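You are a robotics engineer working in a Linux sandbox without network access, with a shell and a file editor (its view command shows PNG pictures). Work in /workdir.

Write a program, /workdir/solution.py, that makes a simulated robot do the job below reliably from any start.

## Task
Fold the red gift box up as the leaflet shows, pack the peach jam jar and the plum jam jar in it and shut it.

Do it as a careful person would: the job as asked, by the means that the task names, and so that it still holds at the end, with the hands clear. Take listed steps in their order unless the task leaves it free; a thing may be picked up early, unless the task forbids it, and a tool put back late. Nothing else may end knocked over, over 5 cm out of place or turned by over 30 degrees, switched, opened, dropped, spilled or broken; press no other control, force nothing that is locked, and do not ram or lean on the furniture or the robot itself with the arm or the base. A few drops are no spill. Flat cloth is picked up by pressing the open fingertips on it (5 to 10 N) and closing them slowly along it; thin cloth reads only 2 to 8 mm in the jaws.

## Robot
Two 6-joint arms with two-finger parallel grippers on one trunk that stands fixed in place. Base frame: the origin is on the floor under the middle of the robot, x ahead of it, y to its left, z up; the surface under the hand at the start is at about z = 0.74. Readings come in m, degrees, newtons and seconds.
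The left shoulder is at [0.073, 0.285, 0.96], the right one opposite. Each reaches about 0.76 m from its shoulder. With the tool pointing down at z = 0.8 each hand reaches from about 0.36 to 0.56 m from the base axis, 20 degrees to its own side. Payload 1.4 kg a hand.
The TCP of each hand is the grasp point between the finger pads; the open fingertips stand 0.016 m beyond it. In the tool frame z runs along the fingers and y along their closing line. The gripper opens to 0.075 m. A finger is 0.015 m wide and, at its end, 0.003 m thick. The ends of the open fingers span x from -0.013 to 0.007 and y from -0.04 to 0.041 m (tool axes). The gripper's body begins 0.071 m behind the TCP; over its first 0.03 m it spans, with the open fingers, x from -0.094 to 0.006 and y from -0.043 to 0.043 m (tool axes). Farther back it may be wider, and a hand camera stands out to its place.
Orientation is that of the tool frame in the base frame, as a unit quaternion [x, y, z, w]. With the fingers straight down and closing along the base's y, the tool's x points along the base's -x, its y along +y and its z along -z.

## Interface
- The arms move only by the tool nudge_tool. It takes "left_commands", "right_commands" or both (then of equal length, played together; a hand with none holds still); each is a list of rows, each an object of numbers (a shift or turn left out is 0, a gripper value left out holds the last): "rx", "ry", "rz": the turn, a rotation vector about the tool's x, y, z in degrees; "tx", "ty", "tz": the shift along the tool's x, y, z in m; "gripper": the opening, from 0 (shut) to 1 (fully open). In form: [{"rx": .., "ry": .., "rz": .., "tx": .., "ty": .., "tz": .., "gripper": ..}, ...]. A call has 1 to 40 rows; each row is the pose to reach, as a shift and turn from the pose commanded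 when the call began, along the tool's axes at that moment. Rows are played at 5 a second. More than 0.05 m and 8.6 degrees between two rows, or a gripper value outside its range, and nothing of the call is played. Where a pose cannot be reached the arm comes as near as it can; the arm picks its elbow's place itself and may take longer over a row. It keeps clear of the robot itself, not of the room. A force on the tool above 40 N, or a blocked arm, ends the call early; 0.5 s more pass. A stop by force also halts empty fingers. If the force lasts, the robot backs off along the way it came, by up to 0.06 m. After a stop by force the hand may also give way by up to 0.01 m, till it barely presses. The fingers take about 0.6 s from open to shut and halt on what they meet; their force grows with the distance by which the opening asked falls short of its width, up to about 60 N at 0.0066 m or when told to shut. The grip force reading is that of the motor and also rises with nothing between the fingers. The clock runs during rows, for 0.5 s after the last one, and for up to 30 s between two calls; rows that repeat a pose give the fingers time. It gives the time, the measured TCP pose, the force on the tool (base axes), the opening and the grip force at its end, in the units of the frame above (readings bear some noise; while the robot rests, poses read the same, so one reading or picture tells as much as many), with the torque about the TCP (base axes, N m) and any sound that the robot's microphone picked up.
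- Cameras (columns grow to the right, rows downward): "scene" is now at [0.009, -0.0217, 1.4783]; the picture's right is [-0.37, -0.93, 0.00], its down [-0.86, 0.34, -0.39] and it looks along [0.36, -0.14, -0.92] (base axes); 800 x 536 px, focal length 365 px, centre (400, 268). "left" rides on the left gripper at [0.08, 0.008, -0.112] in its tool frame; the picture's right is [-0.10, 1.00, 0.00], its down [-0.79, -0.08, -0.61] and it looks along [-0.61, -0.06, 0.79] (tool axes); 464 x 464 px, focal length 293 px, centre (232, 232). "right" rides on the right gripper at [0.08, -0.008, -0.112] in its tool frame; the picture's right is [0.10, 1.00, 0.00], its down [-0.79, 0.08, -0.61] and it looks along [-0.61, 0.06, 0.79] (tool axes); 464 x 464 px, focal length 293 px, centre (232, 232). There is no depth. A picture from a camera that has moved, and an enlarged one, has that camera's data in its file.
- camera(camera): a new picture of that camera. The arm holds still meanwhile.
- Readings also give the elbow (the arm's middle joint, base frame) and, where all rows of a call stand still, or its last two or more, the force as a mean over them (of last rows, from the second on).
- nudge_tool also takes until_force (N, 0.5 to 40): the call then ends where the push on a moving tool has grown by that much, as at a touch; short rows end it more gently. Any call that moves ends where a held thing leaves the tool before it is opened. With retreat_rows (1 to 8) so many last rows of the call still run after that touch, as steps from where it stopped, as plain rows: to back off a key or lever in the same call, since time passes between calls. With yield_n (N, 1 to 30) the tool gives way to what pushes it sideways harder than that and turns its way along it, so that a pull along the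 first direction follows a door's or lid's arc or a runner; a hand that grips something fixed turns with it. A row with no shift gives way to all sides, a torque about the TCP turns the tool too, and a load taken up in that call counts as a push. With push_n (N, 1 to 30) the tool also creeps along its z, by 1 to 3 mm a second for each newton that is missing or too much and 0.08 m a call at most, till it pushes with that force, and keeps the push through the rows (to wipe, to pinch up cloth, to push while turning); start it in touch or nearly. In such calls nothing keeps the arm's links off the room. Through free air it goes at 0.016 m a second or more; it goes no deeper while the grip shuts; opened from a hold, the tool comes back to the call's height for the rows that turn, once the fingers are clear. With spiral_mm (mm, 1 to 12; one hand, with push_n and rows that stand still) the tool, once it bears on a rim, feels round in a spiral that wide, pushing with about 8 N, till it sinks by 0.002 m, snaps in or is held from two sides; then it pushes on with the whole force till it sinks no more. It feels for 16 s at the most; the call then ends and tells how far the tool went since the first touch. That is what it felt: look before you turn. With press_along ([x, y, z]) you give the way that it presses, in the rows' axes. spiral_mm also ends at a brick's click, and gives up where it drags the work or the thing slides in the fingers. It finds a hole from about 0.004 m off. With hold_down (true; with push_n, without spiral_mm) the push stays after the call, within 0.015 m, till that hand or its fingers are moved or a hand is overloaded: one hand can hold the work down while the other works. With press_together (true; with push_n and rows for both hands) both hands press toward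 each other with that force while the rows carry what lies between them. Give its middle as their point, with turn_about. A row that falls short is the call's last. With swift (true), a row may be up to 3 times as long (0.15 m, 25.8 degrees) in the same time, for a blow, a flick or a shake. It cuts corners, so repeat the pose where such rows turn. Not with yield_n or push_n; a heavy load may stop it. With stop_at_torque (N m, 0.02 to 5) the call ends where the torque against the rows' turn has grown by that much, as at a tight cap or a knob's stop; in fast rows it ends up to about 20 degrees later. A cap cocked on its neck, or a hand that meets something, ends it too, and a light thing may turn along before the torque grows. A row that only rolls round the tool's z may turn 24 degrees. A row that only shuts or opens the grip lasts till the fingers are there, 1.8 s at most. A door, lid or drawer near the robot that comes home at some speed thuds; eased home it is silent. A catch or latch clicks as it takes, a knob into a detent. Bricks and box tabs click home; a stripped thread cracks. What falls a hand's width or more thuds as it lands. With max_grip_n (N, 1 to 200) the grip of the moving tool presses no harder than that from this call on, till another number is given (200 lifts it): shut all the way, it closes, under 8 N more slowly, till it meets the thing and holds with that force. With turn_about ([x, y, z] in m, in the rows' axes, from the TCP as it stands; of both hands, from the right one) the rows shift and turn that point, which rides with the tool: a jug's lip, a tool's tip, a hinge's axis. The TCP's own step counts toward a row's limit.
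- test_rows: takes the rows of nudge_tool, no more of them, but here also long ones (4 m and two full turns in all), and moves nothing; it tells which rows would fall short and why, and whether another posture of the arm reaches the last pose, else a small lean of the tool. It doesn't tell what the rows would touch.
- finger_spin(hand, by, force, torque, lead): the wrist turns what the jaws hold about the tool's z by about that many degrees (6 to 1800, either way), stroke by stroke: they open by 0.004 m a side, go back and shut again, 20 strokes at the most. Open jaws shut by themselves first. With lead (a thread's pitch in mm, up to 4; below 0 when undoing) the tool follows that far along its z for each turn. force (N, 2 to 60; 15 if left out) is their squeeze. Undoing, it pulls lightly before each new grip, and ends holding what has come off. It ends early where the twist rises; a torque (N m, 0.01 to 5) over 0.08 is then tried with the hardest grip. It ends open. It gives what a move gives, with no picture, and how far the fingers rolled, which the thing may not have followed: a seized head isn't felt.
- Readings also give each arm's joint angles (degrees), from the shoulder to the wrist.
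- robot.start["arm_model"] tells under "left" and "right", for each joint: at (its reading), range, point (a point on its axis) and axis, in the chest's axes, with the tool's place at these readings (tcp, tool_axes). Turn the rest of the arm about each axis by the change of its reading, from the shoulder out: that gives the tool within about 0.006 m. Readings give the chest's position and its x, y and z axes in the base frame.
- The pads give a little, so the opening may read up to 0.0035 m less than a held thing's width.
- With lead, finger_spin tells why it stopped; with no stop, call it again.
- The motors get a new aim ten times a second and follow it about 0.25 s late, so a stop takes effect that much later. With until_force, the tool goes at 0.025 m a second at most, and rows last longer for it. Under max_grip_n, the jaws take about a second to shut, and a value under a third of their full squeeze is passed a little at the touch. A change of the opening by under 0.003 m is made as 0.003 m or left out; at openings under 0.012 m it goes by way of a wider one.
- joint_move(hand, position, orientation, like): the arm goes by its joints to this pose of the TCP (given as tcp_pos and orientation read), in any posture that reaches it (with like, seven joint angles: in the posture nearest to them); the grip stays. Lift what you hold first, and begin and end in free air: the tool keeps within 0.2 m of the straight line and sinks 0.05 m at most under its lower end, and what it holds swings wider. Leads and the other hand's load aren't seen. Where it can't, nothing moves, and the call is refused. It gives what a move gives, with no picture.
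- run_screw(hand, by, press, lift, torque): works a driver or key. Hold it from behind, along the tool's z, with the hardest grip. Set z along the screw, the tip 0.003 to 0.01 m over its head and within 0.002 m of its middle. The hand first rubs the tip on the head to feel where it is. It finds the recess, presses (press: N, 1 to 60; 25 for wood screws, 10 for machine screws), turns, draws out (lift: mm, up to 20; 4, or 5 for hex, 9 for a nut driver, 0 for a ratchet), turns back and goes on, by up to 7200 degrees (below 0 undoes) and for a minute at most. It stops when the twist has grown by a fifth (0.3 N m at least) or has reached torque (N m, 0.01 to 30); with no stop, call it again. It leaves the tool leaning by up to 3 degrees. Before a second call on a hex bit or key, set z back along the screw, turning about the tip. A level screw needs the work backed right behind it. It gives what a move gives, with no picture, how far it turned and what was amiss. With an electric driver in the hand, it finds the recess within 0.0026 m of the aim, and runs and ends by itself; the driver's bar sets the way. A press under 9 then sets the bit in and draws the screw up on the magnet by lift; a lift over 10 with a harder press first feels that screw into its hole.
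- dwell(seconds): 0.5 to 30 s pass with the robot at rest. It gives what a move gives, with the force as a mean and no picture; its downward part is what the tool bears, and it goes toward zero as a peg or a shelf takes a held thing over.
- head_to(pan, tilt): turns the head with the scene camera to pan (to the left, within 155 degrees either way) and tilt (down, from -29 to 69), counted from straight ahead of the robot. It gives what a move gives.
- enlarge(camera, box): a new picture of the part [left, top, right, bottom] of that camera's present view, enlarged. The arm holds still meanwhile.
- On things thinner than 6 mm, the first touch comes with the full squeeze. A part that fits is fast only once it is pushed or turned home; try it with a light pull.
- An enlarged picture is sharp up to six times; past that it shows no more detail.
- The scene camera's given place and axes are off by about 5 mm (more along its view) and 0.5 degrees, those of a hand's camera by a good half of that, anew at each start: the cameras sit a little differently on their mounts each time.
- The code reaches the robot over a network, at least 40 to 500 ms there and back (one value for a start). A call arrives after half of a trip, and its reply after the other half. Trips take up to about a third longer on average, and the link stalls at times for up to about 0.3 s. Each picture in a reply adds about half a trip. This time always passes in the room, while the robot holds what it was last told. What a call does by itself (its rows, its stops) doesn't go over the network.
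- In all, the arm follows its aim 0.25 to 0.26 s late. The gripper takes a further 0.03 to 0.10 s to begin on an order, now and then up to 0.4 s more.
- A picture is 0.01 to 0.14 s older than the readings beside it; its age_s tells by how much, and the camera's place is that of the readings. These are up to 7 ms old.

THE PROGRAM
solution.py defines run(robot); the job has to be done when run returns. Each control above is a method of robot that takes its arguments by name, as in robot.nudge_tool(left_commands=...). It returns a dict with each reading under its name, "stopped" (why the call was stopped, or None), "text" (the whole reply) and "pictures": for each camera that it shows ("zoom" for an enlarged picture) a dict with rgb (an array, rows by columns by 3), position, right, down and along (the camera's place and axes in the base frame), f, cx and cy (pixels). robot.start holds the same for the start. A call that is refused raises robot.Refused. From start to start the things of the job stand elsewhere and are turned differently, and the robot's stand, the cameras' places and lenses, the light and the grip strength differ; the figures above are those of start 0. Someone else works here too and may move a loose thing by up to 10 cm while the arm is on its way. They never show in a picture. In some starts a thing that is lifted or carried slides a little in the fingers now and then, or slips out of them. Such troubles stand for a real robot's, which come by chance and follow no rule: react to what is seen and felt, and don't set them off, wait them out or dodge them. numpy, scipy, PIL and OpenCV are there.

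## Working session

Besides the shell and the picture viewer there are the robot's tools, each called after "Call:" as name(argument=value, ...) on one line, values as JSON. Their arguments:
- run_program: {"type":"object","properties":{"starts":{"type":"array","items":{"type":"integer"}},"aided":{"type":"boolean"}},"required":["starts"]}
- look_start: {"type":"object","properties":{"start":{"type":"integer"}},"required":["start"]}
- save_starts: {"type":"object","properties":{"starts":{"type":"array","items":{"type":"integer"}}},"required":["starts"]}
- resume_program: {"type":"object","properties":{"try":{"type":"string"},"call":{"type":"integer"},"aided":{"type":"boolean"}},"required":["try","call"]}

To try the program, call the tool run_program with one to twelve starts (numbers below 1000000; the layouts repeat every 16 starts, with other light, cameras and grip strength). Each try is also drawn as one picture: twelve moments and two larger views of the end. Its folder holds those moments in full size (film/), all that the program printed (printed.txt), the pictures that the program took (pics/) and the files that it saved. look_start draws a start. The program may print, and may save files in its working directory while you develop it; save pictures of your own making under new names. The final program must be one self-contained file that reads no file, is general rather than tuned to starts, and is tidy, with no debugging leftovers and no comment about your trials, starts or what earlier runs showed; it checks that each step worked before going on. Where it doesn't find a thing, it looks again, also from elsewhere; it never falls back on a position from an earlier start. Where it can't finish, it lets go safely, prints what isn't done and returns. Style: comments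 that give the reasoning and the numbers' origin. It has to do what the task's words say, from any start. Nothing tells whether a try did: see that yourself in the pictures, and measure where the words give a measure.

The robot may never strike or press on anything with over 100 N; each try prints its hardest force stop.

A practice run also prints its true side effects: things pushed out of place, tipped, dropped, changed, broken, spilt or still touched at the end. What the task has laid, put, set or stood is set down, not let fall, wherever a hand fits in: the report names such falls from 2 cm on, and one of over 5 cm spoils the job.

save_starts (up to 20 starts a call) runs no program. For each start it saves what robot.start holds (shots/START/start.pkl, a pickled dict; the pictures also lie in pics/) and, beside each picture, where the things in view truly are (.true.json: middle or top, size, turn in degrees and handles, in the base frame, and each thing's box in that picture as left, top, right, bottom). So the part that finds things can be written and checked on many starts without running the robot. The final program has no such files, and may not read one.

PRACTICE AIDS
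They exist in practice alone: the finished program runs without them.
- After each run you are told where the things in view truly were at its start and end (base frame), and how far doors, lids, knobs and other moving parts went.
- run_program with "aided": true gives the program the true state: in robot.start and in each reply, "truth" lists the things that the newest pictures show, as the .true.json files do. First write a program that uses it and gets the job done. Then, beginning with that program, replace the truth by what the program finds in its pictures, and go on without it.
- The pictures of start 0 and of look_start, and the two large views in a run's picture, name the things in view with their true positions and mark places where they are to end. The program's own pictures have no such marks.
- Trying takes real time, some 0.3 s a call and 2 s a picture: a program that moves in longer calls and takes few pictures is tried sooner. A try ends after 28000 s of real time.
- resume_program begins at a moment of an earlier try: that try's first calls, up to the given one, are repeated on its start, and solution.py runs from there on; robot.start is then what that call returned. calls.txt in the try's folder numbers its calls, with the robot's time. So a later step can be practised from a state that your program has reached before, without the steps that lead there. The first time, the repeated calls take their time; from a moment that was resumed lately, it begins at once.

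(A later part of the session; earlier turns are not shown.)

Call:
run_program(starts=[0,1,2,3,4,5,6,7,8,9,10,11], aided=true)

```text
start 0: the program ran to its end; ended at 885 s after 343 calls; force stops 0; side effects: none; picture: runs/059_start0/film.png
truly, at the start (base frame, m): red gift box middle [0.279, -0.14, 0.741], turned -121.0 degrees; peach jam jar middle [0.415, 0.109, 0.761], turned -147.0 degrees; red gift box inside top [0.283, -0.142, 0.743], turned -121.0 degrees; plum jam jar middle [0.267, -0.421, 0.761], turned 124.0 degrees; red gift box left front ear middle [0.261, 0.004, 0.741], turned to -0.0 degrees (shut 90.0, open 0.0); red gift box left outer wall middle [0.344, -0.03, 0.741], turned to -0.0 degrees (shut 90.0, open 0.0); red gift box left wall top middle [0.363, 0.002, 0.741], turned to 0.0 degrees (shut 90.0, open 0.0); red gift box left inner wall middle [0.382, 0.033, 0.741], turned to 0.0 degrees (shut 90.0, open 0.0); red gift box right back ear middle [0.297, -0.285, 0.741], turned to 0.0 degrees (shut 90.0, open 0.0); red gift box front wall middle [0.202, -0.094, 0.741], turned to 0.0 degrees (shut 90.0, open 0.0); red gift box right wall top middle [0.195, -0.282, 0.741], turned to 0.0 degrees (shut 90.0, open 0.0); red gift box right outer wall middle [0.214, -0.25, 0.741], turned to -0.0 degrees (shut 90.0, open 0.0); red gift box right inner wall middle [0.177, -0.314, 0.741], turned to 0.0 degrees (shut 90.0, open 0.0); red gift box left back ear middle [0.415, -0.087, 0.741], turned to 0.0 degrees (shut 90.0, open 0.0); red gift box right lid wing middle [0.379, -0.324, 0.741], turned to 0.0 degrees (shut 90.0, open 0.0); red gift box right front ear middle [0.144, -0.194, 0.741], turned to -0.0 degrees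 (shut 90.0, open 0.0)
truly, at the end (base frame, m): red gift box middle [0.326, 0.532, 0.22], turned -30.0 degrees; peach jam jar middle [0.339, 0.456, 0.761], turned -147.0 degrees; plum jam jar middle [0.267, -0.421, 0.761], turned 124.0 degrees
truly, parts that move: red gift box left front ear turns from 90 (shut) to 0 (open) degrees: -0 at the start, -38.1 to 166.3 on the way, 88.6 at the end; red gift box left outer wall turns from 90 (shut) to 0 (open) degrees: -0 at the start, -0 to 3.1 on the way, 0.1 at the end; red gift box left wall top turns from 90 (shut) to 0 (open) degrees: 0 at the start, -0.1 to 0 on the way, -0.1 at the end; red gift box left inner wall turns from 90 (shut) to 0 (open) degrees: 0 at the start, -0.1 to 0 on the way, -0.1 at the end; red gift box right back ear turns from 90 (shut) to 0 (open) degrees: 0 at the start, 0 to 172 on the way, 99.7 at the end; red gift box front wall turns from 90 (shut) to 0 (open) degrees: 0 at the start, 0 to 150.2 on the way, 27.9 at the end; red gift box right wall top turns from 90 (shut) to 0 (open) degrees: 0 at the start, -0.1 to 0 on the way, -0.1 at the end; red gift box right outer wall turns from 90 (shut) to 0 (open) degrees: -0 at the start, -0 to 3 on the way, 0.1 at the end

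start 1: the program ran to its end; ended at 410 s after 193 calls; force stops 1, the hardest at 45 N; side effects: none; picture: runs/059_start1/film.png
truly, at the start (base frame, m): red gift box middle [0.523, -0.17, 0.741], turned 17.0 degrees; peach jam jar middle [0.41, 0.271, 0.761], turned -102.0 degrees; red gift box inside top [0.522, -0.166, 0.743], turned 17.0 degrees; plum jam jar middle [0.542, -0.447, 0.761], turned -83.0 degrees; red gift box left front ear middle [0.439, -0.289, 0.741], turned to -0.0 degrees (shut 90.0, open 0.0); red gift box tuck flap middle [0.446, 0.083, 0.741], turned to -0.0 degrees (shut 90.0, open 0.0); red gift box left inner wall middle [0.33, -0.229, 0.741], turned to 0.0 degrees (shut 90.0, open 0.0); red gift box left wall top middle [0.365, -0.218, 0.741], turned to 0.0 degrees (shut 90.0, open 0.0); red gift box left outer wall middle [0.401, -0.207, 0.741], turned to -0.0 degrees (shut 90.0, open 0.0)
truly, at the end (base frame, m): red gift box middle [0.553, -0.166, 0.742], turned 16.0 degrees; peach jam jar middle [0.36, 0.451, 0.761], turned -102.0 degrees; red gift box inside top [0.552, -0.162, 0.743], turned 16.0 degrees; plum jam jar middle [0.542, -0.447, 0.761], turned -83.0 degrees; red gift box left inner wall middle [0.359, -0.221, 0.742], turned to 0.0 degrees (shut 90.0, open 0.0); red gift box left front ear middle [0.466, -0.283, 0.742], turned to 0.0 degrees (shut 90.0, open 0.0); red gift box left wall top middle [0.394, -0.211, 0.742], turned to 0.0 degrees (shut 90.0, open 0.0); red gift box left outer wall middle [0.43, -0.201, 0.742], turned to 0.0 degrees (shut 90.0, open 0.0); red gift box front wall middle [0.577, -0.253, 0.742], turned to 0.0 degrees (shut 90.0, open 0.0); red gift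 box left back ear middle [0.418, -0.111, 0.747], turned to 11.6 degrees (shut 90.0, open 0.0)
truly, parts that move: red gift box left front ear turns from 90 (shut) to 0 (open) degrees: -0 at the start, -0 to -0 on the way, 0 at the end; red gift box tuck flap turns from 90 (shut) to 0 (open) degrees: -0 at the start, -0 to -0 on the way, 0 at the end; red gift box left inner wall turns from 90 (shut) to 0 (open) degrees: 0 at the start, 0 to 0 on the way, 0 at the end; red gift box left wall top turns from 90 (shut) to 0 (open) degrees: 0 at the start, 0 to 0 on the way, 0 at the end; red gift box left outer wall turns from 90 (shut) to 0 (open) degrees: -0 at the start, -0 to -0 on the way, 0 at the end; red gift box front wall turns from 90 (shut) to 0 (open) degrees: 0 at the start, 0 to 0 on the way, 0 at the end; red gift box left back ear turns from 90 (shut) to 0 (open) degrees: 0 at the start, 0 to 11.7 on the way, 11.6 at the end; red gift box left lid wing turns from 90 (shut) to 0 (open) degrees: 0 at the start, 0 to 0 on the way, 0 at the end

start 2: the program ran to its end; ended at 704 s after 325 calls; force stops 0; side effects: none; picture: runs/059_start2/film.png
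truly, at the start (base frame, m): red gift box middle [0.408, -0.059, 0.741], turned -94.0 degrees; peach jam jar middle [0.488, 0.273, 0.761], turned -65.0 degrees; red gift box inside top [0.412, -0.059, 0.743], turned -94.0 degrees; plum jam jar middle [0.243, -0.339, 0.761], turned -74.0 degrees; red gift box right front ear middle [0.312, -0.168, 0.741], turned to -0.0 degrees (shut 90.0, open 0.0); red gift box right wall top middle [0.397, -0.223, 0.741], turned to 0.0 degrees (shut 90.0, open 0.0); red gift box right inner wall middle [0.395, -0.26, 0.741], turned to 0.0 degrees (shut 90.0, open 0.0); red gift box right outer wall middle [0.4, -0.186, 0.741], turned to -0.0 degrees (shut 90.0, open 0.0); red gift box right back ear middle [0.489, -0.179, 0.741], turned to 0.0 degrees (shut 90.0, open 0.0); red gift box front wall middle [0.318, -0.053, 0.741], turned to 0.0 degrees (shut 90.0, open 0.0); red gift box back wall middle [0.498, -0.064, 0.741], turned to -0.0 degrees (shut 90.0, open 0.0); red gift box right lid wing middle [0.58, -0.177, 0.741], turned to 0.0 degrees (shut 90.0, open 0.0); red gift box left front ear middle [0.326, 0.062, 0.741], turned to -0.0 degrees (shut 90.0, open 0.0); red gift box lid middle [0.587, -0.07, 0.741], turned to -0.0 degrees (shut 90.0, open 0.0); red gift box left outer wall middle [0.416, 0.069, 0.741], turned to -0.0 degrees (shut 90.0, open 0.0); red gift box left back ear middle [0.504, 0.051, 0.741], turned to 0.0 degrees (shut 90.0, open 0.0)
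truly, at the end (base frame, m): red gift box middle [0.43, -0.373, 0.798], turned -121.0 degrees; peach jam jar middle [0.326, 0.45, 0.761], turned -65.0 degrees; red gift box inside top [0.431, -0.373, 0.794], turned -121.0 degrees; plum jam jar middle [0.327, -0.45, 0.761], turned -75.0 degrees; red gift box right front ear middle [0.412, -0.467, 0.83], turned to 89.5 degrees (shut 90.0, open 0.0); red gift box right outer wall middle [0.412, -0.471, 0.798], turned to 89.6 degrees (shut 90.0, open 0.0); red gift box right inner wall middle [0.416, -0.465, 0.798], turned to 93.8 degrees (shut 90.0, open 0.0); red gift box front wall middle [0.459, -0.39, 0.855], turned to 89.1 degrees (shut 90.0, open 0.0); red gift box right back ear middle [0.412, -0.467, 0.767], turned to 89.5 degrees (shut 90.0, open 0.0); red gift box back wall middle [0.46, -0.39, 0.741], turned to 89.7 degrees (shut 90.0, open 0.0); red gift box right lid wing middle [0.481, -0.528, 0.742], turned to 0.7 degrees (shut 90.0, open 0.0); red gift box left front ear middle [0.504, -0.312, 0.83], turned to 89.5 degrees (shut 90.0, open 0.0); red gift box left inner wall middle [0.504, -0.316, 0.798], turned to 90.8 degrees (shut 90.0, open 0.0); red gift box left outer wall middle [0.507, -0.31, 0.798], turned to 89.6 degrees (shut 90.0, open 0.0); red gift box left wall top middle [0.535, -0.33, 0.798], turned to 88.6 degrees (shut 90.0, open 0.0); red gift box left back ear middle [0.504, -0.312, 0.767], turned to 89.5 degrees (shut 90.0, open 0.0)
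truly, parts that move: red gift box right front ear turns from 90 (shut) to 0 (open) degrees: -0 at the start, -44.7 to 166 on the way, 89.5 at the end; red gift box right wall top turns from 90 (shut) to 0 (open) degrees: 0 at the start, 0 to 85.7 on the way, 85.6 at the end; red gift box right inner wall turns from 90 (shut) to 0 (open) degrees: 0 at the start, 0 to 107.2 on the way, 93.8 at the end; red gift box right outer wall turns from 90 (shut) to 0 (open) degrees: -0 at the start, -0 to 90.4 on the way, 89.6 at the end; red gift box right back ear turns from 90 (shut) to 0 (open) degrees: 0 at the start, 0 to 172 on the way, 89.5 at the end; red gift box front wall turns from 90 (shut) to 0 (open) degrees: 0 at the start, 0 to 152 on the way, 89.1 at the end; red gift box back wall turns from 90 (shut) to 0 (open) degrees: -0 at the start, -0.1 to 89.7 on the way, 89.7 at the end; red gift box right lid wing turns from 90 (shut) to 0 (open) degrees: 0 at the start, -1 to 5.4 on the way, 0.7 at the end

start 3: the program ran to its end; ended at 702 s after 278 calls; force stops 0; side effects: none; picture: runs/059_start3/film.png
truly, at the start (base frame, m): red gift box middle [0.315, 0.026, 0.741], turned -61.0 degrees; peach jam jar middle [0.432, 0.442, 0.761], turned -4.0 degrees; red gift box inside top [0.319, 0.028, 0.743], turned -61.0 degrees; plum jam jar middle [0.406, -0.322, 0.761], turned -87.0 degrees; red gift box right front ear middle [0.293, -0.117, 0.741], turned to -0.0 degrees (shut 90.0, open 0.0); red gift box right outer wall middle [0.377, -0.085, 0.741], turned to -0.0 degrees (shut 90.0, open 0.0); red gift box right wall top middle [0.395, -0.118, 0.741], turned to 0.0 degrees (shut 90.0, open 0.0); red gift box front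 wall middle [0.236, -0.017, 0.741], turned to 0.0 degrees (shut 90.0, open 0.0); red gift box right inner wall middle [0.413, -0.15, 0.741], turned to 0.0 degrees (shut 90.0, open 0.0); red gift box right back ear middle [0.449, -0.031, 0.741], turned to 0.0 degrees (shut 90.0, open 0.0); red gift box left outer wall middle [0.253, 0.138, 0.741], turned to -0.0 degrees (shut 90.0, open 0.0); red gift box left back ear middle [0.337, 0.17, 0.741], turned to 0.0 degrees (shut 90.0, open 0.0); red gift box left wall top middle [0.235, 0.17, 0.741], turned to 0.0 degrees (shut 90.0, open 0.0); red gift box left inner wall middle [0.217, 0.203, 0.741], turned to 0.0 degrees (shut 90.0, open 0.0); red gift box back wall middle [0.394, 0.071, 0.741], turned to -0.0 degrees (shut 90.0, open 0.0); red gift box left front ear middle [0.181, 0.084, 0.741], turned to -0.0 degrees (shut 90.0, open 0.0)
truly, at the end (base frame, m): red gift box middle [0.303, -0.003, 0.75], turned -83.0 degrees; peach jam jar middle [0.432, 0.442, 0.761], turned -4.0 degrees; red gift box inside top [0.307, -0.002, 0.751], turned -83.0 degrees; plum jam jar middle [0.33, -0.445, 0.761], turned -87.0 degrees; red gift box right inner wall middle [0.329, -0.203, 0.751], turned to -0.0 degrees (shut 90.0, open 0.0); red gift box left inner wall middle [0.277, 0.197, 0.75], turned to -0.0 degrees (shut 90.0, open 0.0); red gift box right wall top middle [0.324, -0.166, 0.751], turned to 0.0 degrees (shut 90.0, open 0.0); red gift box left wall top middle [0.282, 0.161, 0.75], turned to -0.0 degrees (shut 90.0, open 0.0); red gift box right outer wall middle [0.319, -0.129, 0.75], turned to 0.2 degrees (shut 90.0, open 0.0); red gift box right front ear middle [0.286, -0.096, 0.79], turned to 89.0 degrees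 (shut 90.0, open 0.0); red gift box left outer wall middle [0.287, 0.124, 0.75], turned to 0.0 degrees (shut 90.0, open 0.0); red gift box left front ear middle [0.263, 0.083, 0.79], turned to 88.7 degrees (shut 90.0, open 0.0); red gift box left back ear middle [0.379, 0.101, 0.767], turned to 83.3 degrees (shut 90.0, open 0.0)
truly, parts that move: red gift box right front ear turns from 90 (shut) to 0 (open) degrees: -0 at the start, -64.1 to 166.2 on the way, 89 at the end; red gift box right outer wall turns from 90 (shut) to 0 (open) degrees: -0 at the start, -0 to 1.2 on the way, 0.2 at the end; red gift box right wall top turns from 90 (shut) to 0 (open) degrees: 0 at the start, 0 to 0.1 on the way, 0 at the end; red gift box front wall turns from 90 (shut) to 0 (open) degrees: 0 at the start, 0 to 157.9 on the way, 84.3 at the end; red gift box right inner wall turns from 90 (shut) to 0 (open) degrees: 0 at the start, 0 to 0 on the way, -0 at the end; red gift box right back ear turns from 90 (shut) to 0 (open) degrees: 0 at the start, 0 to 172 on the way, 85.8 at the end; red gift box left outer wall turns from 90 (shut) to 0 (open) degrees: -0 at the start, -0 to 0.5 on the way, 0 at the end; red gift box left back ear turns from 90 (shut) to 0 (open) degrees: 0 at the start, 0 to 172 on the way, 83.3 at the end

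start 4: the program ran to its end; ended at 731 s after 276 calls; force stops 0; side effects: none; picture: runs/059_start4/film.png
truly, at the start (base frame, m): red gift box middle [0.453, 0.066, 0.741], turned -12.0 degrees; peach jam jar middle [0.511, 0.417, 0.761], turned 83.0 degrees; red gift box inside top [0.454, 0.07, 0.743], turned -12.0 degrees; plum jam jar middle [0.439, -0.266, 0.761], turned 17.0 degrees; red gift box left back ear middle [0.359, 0.177, 0.741], turned to 0.0 degrees (shut 90.0, open 0.0); red gift box left lid wing middle [0.385, 0.264, 0.741], turned to 0.0 degrees (shut 90.0, open 0.0); red gift box left front ear middle [0.322, 0.002, 0.741], turned to -0.0 degrees (shut 90.0, open 0.0); red gift box left outer wall middle [0.328, 0.092, 0.741], turned to -0.0 degrees (shut 90.0, open 0.0); red gift box left wall top middle [0.292, 0.1, 0.741], turned to 0.0 degrees (shut 90.0, open 0.0); red gift box left inner wall middle [0.256, 0.108, 0.741], turned to 0.0 degrees (shut 90.0, open 0.0); red gift box back wall middle [0.472, 0.155, 0.741], turned to -0.0 degrees (shut 90.0, open 0.0); red gift box front wall middle [0.435, -0.022, 0.741], turned to 0.0 degrees (shut 90.0, open 0.0); red gift box lid middle [0.49, 0.242, 0.741], turned to -0.0 degrees (shut 90.0, open 0.0); red gift box tuck flap middle [0.508, 0.325, 0.741], turned to -0.0 degrees (shut 90.0, open 0.0); red gift box right front ear middle [0.547, -0.045, 0.741], turned to -0.0 degrees (shut 90.0, open 0.0); red gift box right lid wing middle [0.595, 0.219, 0.741], turned to 0.0 degrees (shut 90.0, open 0.0)
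truly, at the end (base frame, m): red gift box middle [0.445, 0.011, 0.763], turned -85.0 degrees; peach jam jar middle [0.328, 0.455, 0.761], turned 82.0 degrees; red gift box inside top [0.449, 0.011, 0.763], turned -85.0 degrees; plum jam jar middle [0.332, -0.445, 0.761], turned 16.0 degrees; red gift box left inner wall middle [0.428, 0.212, 0.763], turned to 0.0 degrees (shut 90.0, open 0.0); red gift box right inner wall middle [0.461, -0.19, 0.763], turned to 0.0 degrees (shut 90.0, open 0.0); red gift box left wall top middle [0.431, 0.175, 0.763], turned to 0.1 degrees (shut 90.0, open 0.0); red gift box right wall top middle [0.458, -0.153, 0.763], turned to -0.0 degrees (shut 90.0, open 0.0); red gift box left outer wall middle [0.434, 0.138, 0.763], turned to 0.2 degrees (shut 90.0, open 0.0); red gift box left front ear middle [0.418, 0.1, 0.809], turned to 88.6 degrees (shut 90.0, open 0.0); red gift box right outer wall middle [0.455, -0.116, 0.763], turned to 0.0 degrees (shut 90.0, open 0.0); red gift box right front ear middle [0.433, -0.082, 0.809], turned to 86.6 degrees (shut 90.0, open 0.0)
truly, parts that move: red gift box left back ear turns from 90 (shut) to 0 (open) degrees: 0 at the start, 0 to 172 on the way, 78.7 at the end; red gift box left lid wing turns from 90 (shut) to 0 (open) degrees: 0 at the start, 0 to 0.1 on the way, 0 at the end; red gift box left front ear turns from 90 (shut) to 0 (open) degrees: -0 at the start, -30.7 to 166.6 on the way, 88.6 at the end; red gift box left outer wall turns from 90 (shut) to 0 (open) degrees: -0 at the start, -0 to 0.2 on the way, 0.2 at the end; red gift box left wall top turns from 90 (shut) to 0 (open) degrees: 0 at the start, 0 to 0.1 on the way, 0.1 at the end; red gift box left inner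 wall turns from 90 (shut) to 0 (open) degrees: 0 at the start, 0 to 0 on the way, 0 at the end; red gift box back wall turns from 90 (shut) to 0 (open) degrees: -0 at the start, -0 to 49.6 on the way, 21.8 at the end; red gift box front wall turns from 90 (shut) to 0 (open) degrees: 0 at the start, 0 to 148.1 on the way, 83.2 at the end

start 5: the program ran to its end; ended at 616 s after 252 calls; force stops 0; side effects: jam box right side is still touched; jam box right roll is still touched; jam box right inner is still touched; jam box does not stay where it was left; picture: runs/059_start5/film.png
truly, at the start (base frame, m): red gift box middle [0.429, -0.06, 0.741], turned -59.0 degrees; peach jam jar middle [0.455, 0.321, 0.761], turned -147.0 degrees; red gift box inside top [0.432, -0.058, 0.743], turned -59.0 degrees; plum jam jar middle [0.441, -0.363, 0.761], turned 106.0 degrees; red gift box left wall top middle [0.344, 0.081, 0.741], turned to 0.0 degrees (shut 90.0, open 0.0); red gift box left inner wall middle [0.325, 0.113, 0.741], turned to 0.0 degrees (shut 90.0, open 0.0); red gift box left outer wall middle [0.363, 0.049, 0.741], turned to -0.0 degrees (shut 90.0, open 0.0); red gift box left front ear middle [0.293, -0.008, 0.741], turned to -0.0 degrees (shut 90.0, open 0.0); red gift box left back ear middle [0.446, 0.084, 0.741], turned to 0.0 degrees (shut 90.0, open 0.0); red gift box front wall middle [0.351, -0.107, 0.741], turned to 0.0 degrees (shut 90.0, open 0.0); red gift box back wall middle [0.506, -0.013, 0.741], turned to -0.0 degrees (shut 90.0, open 0.0); red gift box left lid wing middle [0.527, 0.124, 0.741], turned to 0.0 degrees (shut 90.0, open 0.0); red gift box lid middle [0.582, 0.032, 0.741], turned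 to -0.0 degrees (shut 90.0, open 0.0); red gift box right front ear middle [0.412, -0.205, 0.741], turned to -0.0 degrees (shut 90.0, open 0.0); red gift box right outer wall middle [0.494, -0.169, 0.741], turned to -0.0 degrees (shut 90.0, open 0.0); red gift box right back ear middle [0.564, -0.113, 0.741], turned to 0.0 degrees (shut 90.0, open 0.0)
truly, at the end (base frame, m): red gift box middle [0.241, -0.407, 0.85], turned -91.0 degrees; peach jam jar middle [0.318, 0.453, 0.761], turned -147.0 degrees; red gift box right front ear middle [0.242, -0.48, 0.92], turned to 89.8 degrees (shut 90.0, open 0.0); red gift box right wall top middle [0.291, -0.481, 0.922], turned to 52.3 degrees (shut 90.0, open 0.0); red gift box right inner wall middle [0.268, -0.48, 0.899], turned to 120.2 degrees (shut 90.0, open 0.0); red gift box right outer wall middle [0.265, -0.49, 0.899], turned to 90.3 degrees (shut 90.0, open 0.0); red gift box right back ear middle [0.292, -0.494, 0.874], turned to 89.9 degrees (shut 90.0, open 0.0); red gift box front wall middle [0.225, -0.389, 0.912], turned to 87.7 degrees (shut 90.0, open 0.0); red gift box right lid wing middle [0.381, -0.504, 0.907], turned to 0.1 degrees (shut 90.0, open 0.0); red gift box back wall middle [0.308, -0.413, 0.83], turned to 81.0 degrees (shut 90.0, open 0.0); red gift box lid middle [0.382, -0.401, 0.878], turned to -2.2 degrees (shut 90.0, open 0.0); red gift box left front ear middle [0.244, -0.307, 0.87], turned to 89.5 degrees (shut 90.0, open 0.0); red gift box left back ear middle [0.294, -0.32, 0.824], turned to 86.3 degrees (shut 90.0, open 0.0); red gift box tuck flap middle [0.454, -0.389, 0.922], turned to 0.0 degrees (shut 90.0, open 0.0); red gift box left outer wall middle [0.243, -0.284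, 0.815], turned to 0.8 degrees (shut 90.0, open 0.0); red gift box left lid wing middle [0.383, -0.298, 0.848], turned to 0.1 degrees (shut 90.0, open 0.0)
truly, parts that move: red gift box left wall top turns from 90 (shut) to 0 (open) degrees: 0 at the start, 0 to 0 on the way, -0 at the end; red gift box left inner wall turns from 90 (shut) to 0 (open) degrees: 0 at the start, 0 to 0 on the way, -0 at the end; red gift box left outer wall turns from 90 (shut) to 0 (open) degrees: -0 at the start, -0 to 5.7 on the way, 0.8 at the end; red gift box left front ear turns from 90 (shut) to 0 (open) degrees: -0 at the start, -63.8 to 166.8 on the way, 89.5 at the end; red gift box left back ear turns from 90 (shut) to 0 (open) degrees: 0 at the start, 0 to 172 on the way, 86.3 at the end; red gift box front wall turns from 90 (shut) to 0 (open) degrees: 0 at the start, 0 to 157.9 on the way, 87.7 at the end; red gift box back wall turns from 90 (shut) to 0 (open) degrees: -0 at the start, -0 to 90.4 on the way, 81 at the end; red gift box left lid wing turns from 90 (shut) to 0 (open) degrees: 0 at the start, 0 to 0.1 on the way, 0.1 at the end

start 6: the program ran to its end; ended at 658 s after 276 calls; force stops 0; side effects: none; picture: runs/059_start6/film.png
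truly, at the start (base frame, m): red gift box middle [0.369, 0.094, 0.741], turned -157.0 degrees; peach jam jar middle [0.314, 0.37, 0.761], turned 165.0 degrees; red gift box inside top [0.371, 0.09, 0.743], turned -157.0 degrees; plum jam jar middle [0.344, -0.392, 0.761], turned 4.0 degrees; red gift box front wall middle [0.334, 0.177, 0.741], turned to 0.0 degrees (shut 90.0, open 0.0); red gift box left front ear middle [0.44, 0.221, 0.741], turned to -0.0 degrees (shut 90.0, open 0.0); red gift box right front ear middle [0.228, 0.131, 0.741], turned to -0.0 degrees (shut 90.0, open 0.0); red gift box left outer wall middle [0.486, 0.144, 0.741], turned to -0.0 degrees (shut 90.0, open 0.0); red gift box right outer wall middle [0.252, 0.044, 0.741], turned to -0.0 degrees (shut 90.0, open 0.0); red gift box left wall top middle [0.521, 0.159, 0.741], turned to 0.0 degrees (shut 90.0, open 0.0); red gift box right wall top middle [0.217, 0.029, 0.741], turned to 0.0 degrees (shut 90.0, open 0.0); red gift box back wall middle [0.405, 0.011, 0.741], turned to -0.0 degrees (shut 90.0, open 0.0); red gift box left inner wall middle [0.554, 0.173, 0.741], turned to 0.0 degrees (shut 90.0, open 0.0); red gift box left back ear middle [0.51, 0.057, 0.741], turned to 0.0 degrees (shut 90.0, open 0.0); red gift box right inner wall middle [0.184, 0.015, 0.741], turned to 0.0 degrees (shut 90.0, open 0.0); red gift box right back ear middle [0.298, -0.033, 0.741], turned to 0.0 degrees (shut 90.0, open 0.0)
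truly, at the end (base frame, m): red gift box middle [0.338, 0.004, 0.751], turned -90.0 degrees; peach jam jar middle [0.335, 0.453, 0.761], turned 165.0 degrees; red gift box inside top [0.343, 0.004, 0.752], turned -90.0 degrees; plum jam jar middle [0.339, -0.447, 0.761], turned 5.0 degrees; red gift box right inner wall middle [0.34, -0.197, 0.751], turned to -0.1 degrees (shut 90.0, open 0.0); red gift box left inner wall middle [0.337, 0.206, 0.751], turned to -0.0 degrees (shut 90.0, open 0.0); red gift box right wall top middle [0.34, -0.161, 0.751], turned to -0.1 degrees (shut 90.0, open 0.0); red gift box left wall top middle [0.337, 0.169, 0.751], turned to -0.0 degrees (shut 90.0, open 0.0); red gift box right outer wall middle [0.339, -0.123, 0.751], turned to 0.1 degrees (shut 90.0, open 0.0); red gift box left outer wall middle [0.338, 0.132, 0.751], turned to 0.1 degrees (shut 90.0, open 0.0); red gift box right front ear middle [0.308, -0.087, 0.793], turned to 88.3 degrees (shut 90.0, open 0.0); red gift box left front ear middle [0.307, 0.094, 0.793], turned to 88.6 degrees (shut 90.0, open 0.0)
truly, parts that move: red gift box front wall turns from 90 (shut) to 0 (open) degrees: 0 at the start, 0 to 160.4 on the way, 80.3 at the end; red gift box left front ear turns from 90 (shut) to 0 (open) degrees: -0 at the start, -74.6 to 165.1 on the way, 88.6 at the end; red gift box right front ear turns from 90 (shut) to 0 (open) degrees: -0 at the start, -74.6 to 166 on the way, 88.3 at the end; red gift box left outer wall turns from 90 (shut) to 0 (open) degrees: -0 at the start, -0 to 0.2 on the way, 0.1 at the end; red gift box right outer wall turns from 90 (shut) to 0 (open) degrees: -0 at the start, -0 to 0.6 on the way, 0.1 at the end; red gift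 box left wall top turns from 90 (shut) to 0 (open) degrees: 0 at the start, 0 to 0 on the way, -0 at the end; red gift box right wall top turns from 90 (shut) to 0 (open) degrees: 0 at the start, -0.1 to 0 on the way, -0.1 at the end; red gift box back wall turns from 90 (shut) to 0 (open) degrees: -0 at the start, -0 to 26.3 on the way, 9.4 at the end

start 7: the program ran to its end; ended at 711 s after 271 calls; force stops 0; side effects: none; picture: runs/059_start7/film.png
truly, at the start (base frame, m): red gift box middle [0.398, -0.094, 0.741], turned 178.0 degrees; peach jam jar middle [0.338, 0.173, 0.761], turned 95.0 degrees; red gift box inside top [0.398, -0.098, 0.743], turned 178.0 degrees; plum jam jar middle [0.26, -0.433, 0.761], turned -97.0 degrees; red gift box right front ear middle [0.286, -0.001, 0.741], turned to -0.0 degrees (shut 90.0, open 0.0); red gift box right lid wing middle [0.285, -0.27, 0.741], turned to 0.0 degrees (shut 90.0, open 0.0); red gift box lid middle [0.392, -0.274, 0.741], turned to -0.0 degrees (shut 90.0, open 0.0); red gift box tuck flap middle [0.389, -0.359, 0.741], turned to -0.0 degrees (shut 90.0, open 0.0); red gift box right outer wall middle [0.271, -0.09, 0.741], turned to -0.0 degrees (shut 90.0, open 0.0); red gift box right wall top middle [0.233, -0.089, 0.741], turned to 0.0 degrees (shut 90.0, open 0.0); red gift box back wall middle [0.395, -0.185, 0.741], turned to -0.0 degrees (shut 90.0, open 0.0); red gift box right back ear middle [0.28, -0.179, 0.741], turned to 0.0 degrees (shut 90.0, open 0.0); red gift box front wall middle [0.401, -0.004, 0.741], turned to 0.0 degrees (shut 90.0, open 0.0); red gift box right inner wall middle [0.197, -0.088, 0.741], turned to 0.0 degrees (shut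 90.0, open 0.0); red gift box left lid wing middle [0.499, -0.277, 0.741], turned to 0.0 degrees (shut 90.0, open 0.0); red gift box left back ear middle [0.51, -0.187, 0.741], turned to 0.0 degrees (shut 90.0, open 0.0)
truly, at the end (base frame, m): red gift box middle [0.422, 0.0, 0.742], turned -93.0 degrees; peach jam jar middle [0.335, 0.455, 0.761], turned 95.0 degrees; red gift box inside top [0.426, 0.0, 0.744], turned -93.0 degrees; plum jam jar middle [0.26, -0.433, 0.761], turned -97.0 degrees; red gift box right inner wall middle [0.41, -0.201, 0.742], turned to 0.0 degrees (shut 90.0, open 0.0); red gift box left inner wall middle [0.434, 0.201, 0.742], turned to -0.0 degrees (shut 90.0, open 0.0); red gift box right wall top middle [0.412, -0.164, 0.742], turned to 0.0 degrees (shut 90.0, open 0.0); red gift box left wall top middle [0.432, 0.165, 0.742], turned to -0.0 degrees (shut 90.0, open 0.0); red gift box right outer wall middle [0.414, -0.127, 0.742], turned to 0.1 degrees (shut 90.0, open 0.0); red gift box right front ear middle [0.383, -0.089, 0.777], turned to 86.4 degrees (shut 90.0, open 0.0); red gift box left outer wall middle [0.43, 0.128, 0.742], turned to 0.0 degrees (shut 90.0, open 0.0); red gift box left front ear middle [0.394, 0.093, 0.777], turned to 88.1 degrees (shut 90.0, open 0.0)
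truly, parts that move: red gift box right front ear turns from 90 (shut) to 0 (open) degrees: -0 at the start, -45.3 to 165.1 on the way, 86.4 at the end; red gift box right lid wing turns from 90 (shut) to 0 (open) degrees: 0 at the start, 0 to 0.2 on the way, 0.1 at the end; red gift box lid turns from 90 (shut) to 0 (open) degrees: -0 at the start, -1.2 to 0.1 on the way, -0.5 at the end; red gift box tuck flap turns from 90 (shut) to 0 (open) degrees: -0 at the start, -0 to -0 on the way, 0 at the end; red gift box right outer wall turns from 90 (shut) to 0 (open) degrees: -0 at the start, -0 to 0.4 on the way, 0.1 at the end; red gift box right wall top turns from 90 (shut) to 0 (open) degrees: 0 at the start, 0 to 0 on the way, 0 at the end; red gift box back wall turns from 90 (shut) to 0 (open) degrees: -0 at the start, -0 to 53.9 on the way, 23.3 at the end; red gift box right back ear turns from 90 (shut) to 0 (open) degrees: 0 at the start, 0 to 172 on the way, 84 at the end

start 8: the program ran to its end; ended at 773 s after 283 calls; force stops 0; side effects: none; picture: runs/059_start8/film.png
truly, at the start (base frame, m): red gift box middle [0.434, 0.086, 0.741], turned 155.0 degrees; peach jam jar middle [0.303, 0.28, 0.761], turned 113.0 degrees; red gift box inside top [0.433, 0.082, 0.743], turned 155.0 degrees; plum jam jar middle [0.407, -0.349, 0.761], turned -129.0 degrees; red gift box right outer wall middle [0.318, 0.139, 0.741], turned to -0.0 degrees (shut 90.0, open 0.0); red gift box tuck flap middle [0.324, -0.155, 0.741], turned to -0.0 degrees (shut 90.0, open 0.0); red gift box right wall top middle [0.284, 0.154, 0.741], turned to -0.0 degrees (shut 90.0, open 0.0); red gift box right inner wall middle [0.251, 0.17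, 0.741], turned to -0.0 degrees (shut 90.0, open 0.0); red gift box lid middle [0.36, -0.077, 0.741], turned to -0.0 degrees (shut 90.0, open 0.0); red gift box right back ear middle [0.293, 0.053, 0.741], turned to 0.0 degrees (shut 90.0, open 0.0); red gift box right front ear middle [0.367, 0.215, 0.741], turned to -0.0 degrees (shut 90.0, open 0.0); red gift box right lid wing middle [0.262, -0.033, 0.741], turned to 0.0 degrees (shut 90.0, open 0.0); red gift box left lid wing middle [0.457, -0.122, 0.741], turned to 0.0 degrees (shut 90.0, open 0.0); red gift box back wall middle [0.397, 0.003, 0.741], turned to -0.0 degrees (shut 90.0, open 0.0); red gift box front wall middle [0.472, 0.168, 0.741], turned to 0.0 degrees (shut 90.0, open 0.0); red gift box left back ear middle [0.502, -0.043, 0.741], turned to 0.0 degrees (shut 90.0, open 0.0)
truly, at the end (base frame, m): red gift box middle [0.446, 0.009, 0.762], turned -86.0 degrees; peach jam jar middle [0.328, 0.458, 0.761], turned 113.0 degrees; red gift box inside top [0.45, 0.009, 0.762], turned -86.0 degrees; plum jam jar middle [0.332, -0.444, 0.761], turned -129.0 degrees; red gift box left inner wall middle [0.432, 0.21, 0.762], turned to 0.0 degrees (shut 90.0, open 0.0); red gift box right inner wall middle [0.46, -0.193, 0.762], turned to 0.0 degrees (shut 90.0, open 0.0); red gift box left wall top middle [0.434, 0.173, 0.762], turned to 0.0 degrees (shut 90.0, open 0.0); red gift box right wall top middle [0.458, -0.156, 0.762], turned to -0.0 degrees (shut 90.0, open 0.0); red gift box left outer wall middle [0.437, 0.136, 0.762], turned to 0.1 degrees (shut 90.0, open 0.0); red gift box left front ear middle [0.419, 0.097, 0.807], turned to 88.4 degrees (shut 90.0, open 0.0); red gift box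 right outer wall middle [0.455, -0.119, 0.762], turned to 0.0 degrees (shut 90.0, open 0.0); red gift box right front ear middle [0.432, -0.083, 0.807], turned to 88.4 degrees (shut 90.0, open 0.0)
truly, parts that move: red gift box right outer wall turns from 90 (shut) to 0 (open) degrees: -0 at the start, -0 to 1 on the way, 0 at the end; red gift box tuck flap turns from 90 (shut) to 0 (open) degrees: -0 at the start, -0 to -0 on the way, -0 at the end; red gift box right wall top turns from 90 (shut) to 0 (open) degrees: -0 at the start, -0 to -0 on the way, -0 at the end; red gift box right inner wall turns from 90 (shut) to 0 (open) degrees: -0 at the start, -0 to -0 on the way, 0 at the end; red gift box lid turns from 90 (shut) to 0 (open) degrees: -0 at the start, -0.5 to 0.2 on the way, 0.2 at the end; red gift box right back ear turns from 90 (shut) to 0 (open) degrees: 0 at the start, 0 to 172 on the way, 89 at the end; red gift box right front ear turns from 90 (shut) to 0 (open) degrees: -0 at the start, -41 to 165.2 on the way, 88.4 at the end; red gift box right lid wing turns from 90 (shut) to 0 (open) degrees: 0 at the start, 0 to 0 on the way, 0 at the end

start 9: the program ran to its end; ended at 801 s after 329 calls; force stops 1, the hardest at 45 N; side effects: none; picture: runs/059_start9/film.png
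truly, at the start (base frame, m): red gift box middle [0.267, 0.016, 0.741], turned -110.0 degrees; peach jam jar middle [0.463, 0.341, 0.761], turned -59.0 degrees; red gift box inside top [0.271, 0.015, 0.743], turned -110.0 degrees; plum jam jar middle [0.272, -0.27, 0.761], turned -60.0 degrees; red gift box left wall top middle [0.324, 0.171, 0.741], turned to 0.0 degrees (shut 90.0, open 0.0); red gift box left inner wall middle [0.337, 0.205, 0.741], turned to 0.0 degrees (shut 90.0, open 0.0); red gift box left outer wall middle [0.311, 0.136, 0.741], turned to -0.0 degrees (shut 90.0, open 0.0); red gift box left back ear middle [0.391, 0.093, 0.741], turned to 0.0 degrees (shut 90.0, open 0.0); red gift box left front ear middle [0.223, 0.155, 0.741], turned to -0.0 degrees (shut 90.0, open 0.0); red gift box left lid wing middle [0.473, 0.055, 0.741], turned to 0.0 degrees (shut 90.0, open 0.0); red gift box right outer wall middle [0.223, -0.104, 0.741], turned to -0.0 degrees (shut 90.0, open 0.0); red gift box right back ear middle [0.311, -0.123, 0.741], turned to 0.0 degrees (shut 90.0, open 0.0); red gift box right wall top middle [0.211, -0.139, 0.741], turned to 0.0 degrees (shut 90.0, open 0.0); red gift box back wall middle [0.352, -0.015, 0.741], turned to -0.0 degrees (shut 90.0, open 0.0); red gift box right inner wall middle [0.198, -0.173, 0.741], turned to 0.0 degrees (shut 90.0, open 0.0); red gift box right front ear middle [0.144, -0.061, 0.741], turned to -0.0 degrees (shut 90.0, open 0.0)
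truly, at the end (base frame, m): red gift box middle [0.377, -0.748, 0.29], turned 180.0 degrees; peach jam jar middle [0.325, 0.444, 0.761], turned -58.0 degrees; plum jam jar middle [0.322, -0.458, 0.761], turned -59.0 degrees
truly, parts that move: red gift box left wall top turns from 90 (shut) to 0 (open) degrees: 0 at the start, 0 to 0 on the way, -0 at the end; red gift box left inner wall turns from 90 (shut) to 0 (open) degrees: 0 at the start, 0 to 0 on the way, -0 at the end; red gift box left outer wall turns from 90 (shut) to 0 (open) degrees: -0 at the start, -0 to 0.2 on the way, 0 at the end; red gift box left back ear turns from 90 (shut) to 0 (open) degrees: 0 at the start, 0 to 172 on the way, 91.5 at the end; red gift box left front ear turns from 90 (shut) to 0 (open) degrees: -0 at the start, -67.2 to 166.1 on the way, 88.3 at the end; red gift box left lid wing turns from 90 (shut) to 0 (open) degrees: 0 at the start, 0 to 0.3 on the way, 0.2 at the end; red gift box right outer wall turns from 90 (shut) to 0 (open) degrees: -0 at the start, -0 to 0.6 on the way, 0.6 at the end; red gift box right back ear turns from 90 (shut) to 0 (open) degrees: 0 at the start, 0 to 172 on the way, 86 at the end

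start 10: the program ran to its end; ended at 770 s after 352 calls; force stops 0; side effects: none; picture: runs/059_start10/film.png
truly, at the start (base frame, m): red gift box middle [0.473, 0.114, 0.741], turned 180.0 degrees; peach jam jar middle [0.351, 0.377, 0.761], turned -92.0 degrees; red gift box inside top [0.473, 0.11, 0.743], turned 180.0 degrees; plum jam jar middle [0.421, -0.369, 0.761], turned 124.0 degrees; red gift box right front ear middle [0.358, 0.203, 0.741], turned to -0.0 degrees (shut 90.0, open 0.0); red gift box right wall top middle [0.308, 0.115, 0.741], turned to 0.0 degrees (shut 90.0, open 0.0); red gift box right outer wall middle [0.346, 0.114, 0.741], turned to -0.0 degrees (shut 90.0, open 0.0); red gift box right inner wall middle [0.271, 0.115, 0.741], turned to 0.0 degrees (shut 90.0, open 0.0); red gift box front wall middle [0.473, 0.204, 0.741], turned to 0.0 degrees (shut 90.0, open 0.0); red gift box right back ear middle [0.358, 0.025, 0.741], turned to 0.0 degrees (shut 90.0, open 0.0); red gift box back wall middle [0.473, 0.023, 0.741], turned to -0.0 degrees (shut 90.0, open 0.0); red gift box left front ear middle [0.588, 0.203, 0.741], turned to -0.0 degrees (shut 90.0, open 0.0); red gift box right lid wing middle [0.365, -0.065, 0.741], turned to 0.0 degrees (shut 90.0, open 0.0); red gift box left outer wall middle [0.601, 0.113, 0.741], turned to -0.0 degrees (shut 90.0, open 0.0); red gift box lid middle [0.472, -0.066, 0.741], turned to -0.0 degrees (shut 90.0, open 0.0); red gift box left back ear middle [0.588, 0.024, 0.741], turned to 0.0 degrees (shut 90.0, open 0.0)
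truly, at the end (base frame, m): red gift box middle [0.386, 0.002, 0.741], turned -96.0 degrees; peach jam jar middle [0.384, 0.039, 0.764], turned -128.0 degrees; red gift box right wall top middle [0.377, -0.088, 0.81], turned to 81.2 degrees (shut 90.0, open 0.0); red gift box left wall top middle [0.395, 0.092, 0.81], turned to 80.7 degrees (shut 90.0, open 0.0); red gift box left front ear middle [0.363, 0.095, 0.774], turned to 89.5 degrees (shut 90.0, open 0.0); red gift box right front ear middle [0.345, -0.084, 0.774], turned to 89.5 degrees (shut 90.0, open 0.0); red gift box right outer wall middle [0.377, -0.091, 0.776], turned to 89.7 degrees (shut 90.0, open 0.0); red gift box right inner wall middle [0.377, -0.084, 0.777], turned to 98.1 degrees (shut 90.0, open 0.0); red gift box left outer wall middle [0.395, 0.095, 0.776], turned to 89.7 degrees (shut 90.0, open 0.0)
truly, parts that move: red gift box right front ear turns from 90 (shut) to 0 (open) degrees: -0 at the start, -32.8 to 165.2 on the way, 89.5 at the end; red gift box right wall top turns from 90 (shut) to 0 (open) degrees: 0 at the start, 0 to 81.8 on the way, 81.2 at the end; red gift box right outer wall turns from 90 (shut) to 0 (open) degrees: -0 at the start, -0.3 to 90.4 on the way, 89.7 at the end; red gift box right inner wall turns from 90 (shut) to 0 (open) degrees: 0 at the start, 0 to 112.1 on the way, 98.1 at the end; red gift box front wall turns from 90 (shut) to 0 (open) degrees: 0 at the start, 0 to 148.8 on the way, 89.3 at the end; red gift box right back ear turns from 90 (shut) to 0 (open) degrees: 0 at the start, 0 to 172 on the way, 89.5 at the end; red gift box back wall turns from 90 (shut) to 0 (open) degrees: -0 at the start, -0 to 91.1 on the way, 91.1 at the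 end; red gift box left front ear turns from 90 (shut) to 0 (open) degrees: -0 at the start, -32.8 to 165.6 on the way, 89.5 at the end

start 11: the program ran to its end; ended at 685 s after 283 calls; force stops 0; side effects: jam box right side is still touched; jam box right roll is still touched; jam box right inner is still touched; jam box does not stay where it was left; picture: runs/059_start11/film.png
truly, at the start (base frame, m): red gift box middle [0.411, 0.088, 0.741], turned -87.0 degrees; peach jam jar middle [0.526, 0.279, 0.761], turned -118.0 degrees; red gift box inside top [0.415, 0.088, 0.743], turned -87.0 degrees; plum jam jar middle [0.279, -0.309, 0.761], turned 103.0 degrees; red gift box right front ear middle [0.328, -0.031, 0.741], turned to -0.0 degrees (shut 90.0, open 0.0); red gift box right inner wall middle [0.421, -0.113, 0.741], turned to 0.0 degrees (shut 90.0, open 0.0); red gift box right wall top middle [0.419, -0.077, 0.741], turned to 0.0 degrees (shut 90.0, open 0.0); red gift box right outer wall middle [0.417, -0.039, 0.741], turned to -0.0 degrees (shut 90.0, open 0.0); red gift box left front ear middle [0.317, 0.199, 0.741], turned to -0.0 degrees (shut 90.0, open 0.0); red gift box left outer wall middle [0.405, 0.215, 0.741], turned to -0.0 degrees (shut 90.0, open 0.0); red gift box left wall top middle [0.403, 0.253, 0.741], turned to 0.0 degrees (shut 90.0, open 0.0); red gift box left inner wall middle [0.401, 0.289, 0.741], turned to 0.0 degrees (shut 90.0, open 0.0); red gift box front wall middle [0.321, 0.084, 0.741], turned to 0.0 degrees (shut 90.0, open 0.0); red gift box left back ear middle [0.495, 0.207, 0.741], turned to 0.0 degrees (shut 90.0, open 0.0); red gift box right back ear middle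 [0.506, -0.023, 0.741], turned to 0.0 degrees (shut 90.0, open 0.0); red gift box back wall middle [0.502, 0.092, 0.741], turned to -0.0 degrees (shut 90.0, open 0.0)
truly, at the end (base frame, m): red gift box middle [0.255, -0.417, 0.85], turned -91.0 degrees; peach jam jar middle [0.341, 0.44, 0.761], turned -118.0 degrees; red gift box right wall top middle [0.305, -0.492, 0.921], turned to 53.4 degrees (shut 90.0, open 0.0); red gift box right front ear middle [0.256, -0.491, 0.919], turned to 90.0 degrees (shut 90.0, open 0.0); red gift box right inner wall middle [0.282, -0.492, 0.899], turned to 121.7 degrees (shut 90.0, open 0.0); red gift box right outer wall middle [0.278, -0.501, 0.898], turned to 90.3 degrees (shut 90.0, open 0.0); red gift box front wall middle [0.242, -0.399, 0.912], turned to 89.3 degrees (shut 90.0, open 0.0); red gift box right lid wing middle [0.382, -0.512, 0.92], turned to 0.3 degrees (shut 90.0, open 0.0); red gift box lid middle [0.385, -0.409, 0.89], turned to 0.2 degrees (shut 90.0, open 0.0); red gift box back wall middle [0.319, -0.424, 0.832], turned to 89.3 degrees (shut 90.0, open 0.0); red gift box tuck flap middle [0.448, -0.394, 0.945], turned to 0.0 degrees (shut 90.0, open 0.0); red gift box left wall top middle [0.308, -0.319, 0.869], turned to 88.1 degrees (shut 90.0, open 0.0); red gift box left front ear middle [0.26, -0.318, 0.868], turned to 89.5 degrees (shut 90.0, open 0.0); red gift box left inner wall middle [0.283, -0.328, 0.848], turned to 91.3 degrees (shut 90.0, open 0.0); red gift box left outer wall middle [0.283, -0.322, 0.846], turned to 89.6 degrees (shut 90.0, open 0.0); red gift box left lid wing middle [0.387, -0.306, 0.86], turned to 0.2 degrees (shut 90.0, open 0.0)
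truly, parts that move: red gift box right front ear turns from 90 (shut) to 0 (open) degrees: -0 at the start, -62.6 to 165.7 on the way, 90 at the end; red gift box right inner wall turns from 90 (shut) to 0 (open) degrees: 0 at the start, 0 to 121.7 on the way, 121.7 at the end; red gift box right wall top turns from 90 (shut) to 0 (open) degrees: 0 at the start, 0 to 88.6 on the way, 53.4 at the end; red gift box right outer wall turns from 90 (shut) to 0 (open) degrees: -0 at the start, -0 to 90.4 on the way, 90.3 at the end; red gift box left front ear turns from 90 (shut) to 0 (open) degrees: -0 at the start, -62.6 to 165.9 on the way, 89.5 at the end; red gift box left outer wall turns from 90 (shut) to 0 (open) degrees: -0 at the start, -0.1 to 90.4 on the way, 89.6 at the end; red gift box left wall top turns from 90 (shut) to 0 (open) degrees: 0 at the start, 0 to 90 on the way, 88.1 at the end; red gift box left inner wall turns from 90 (shut) to 0 (open) degrees: 0 at the start, 0 to 111.2 on the way, 91.3 at the end
```

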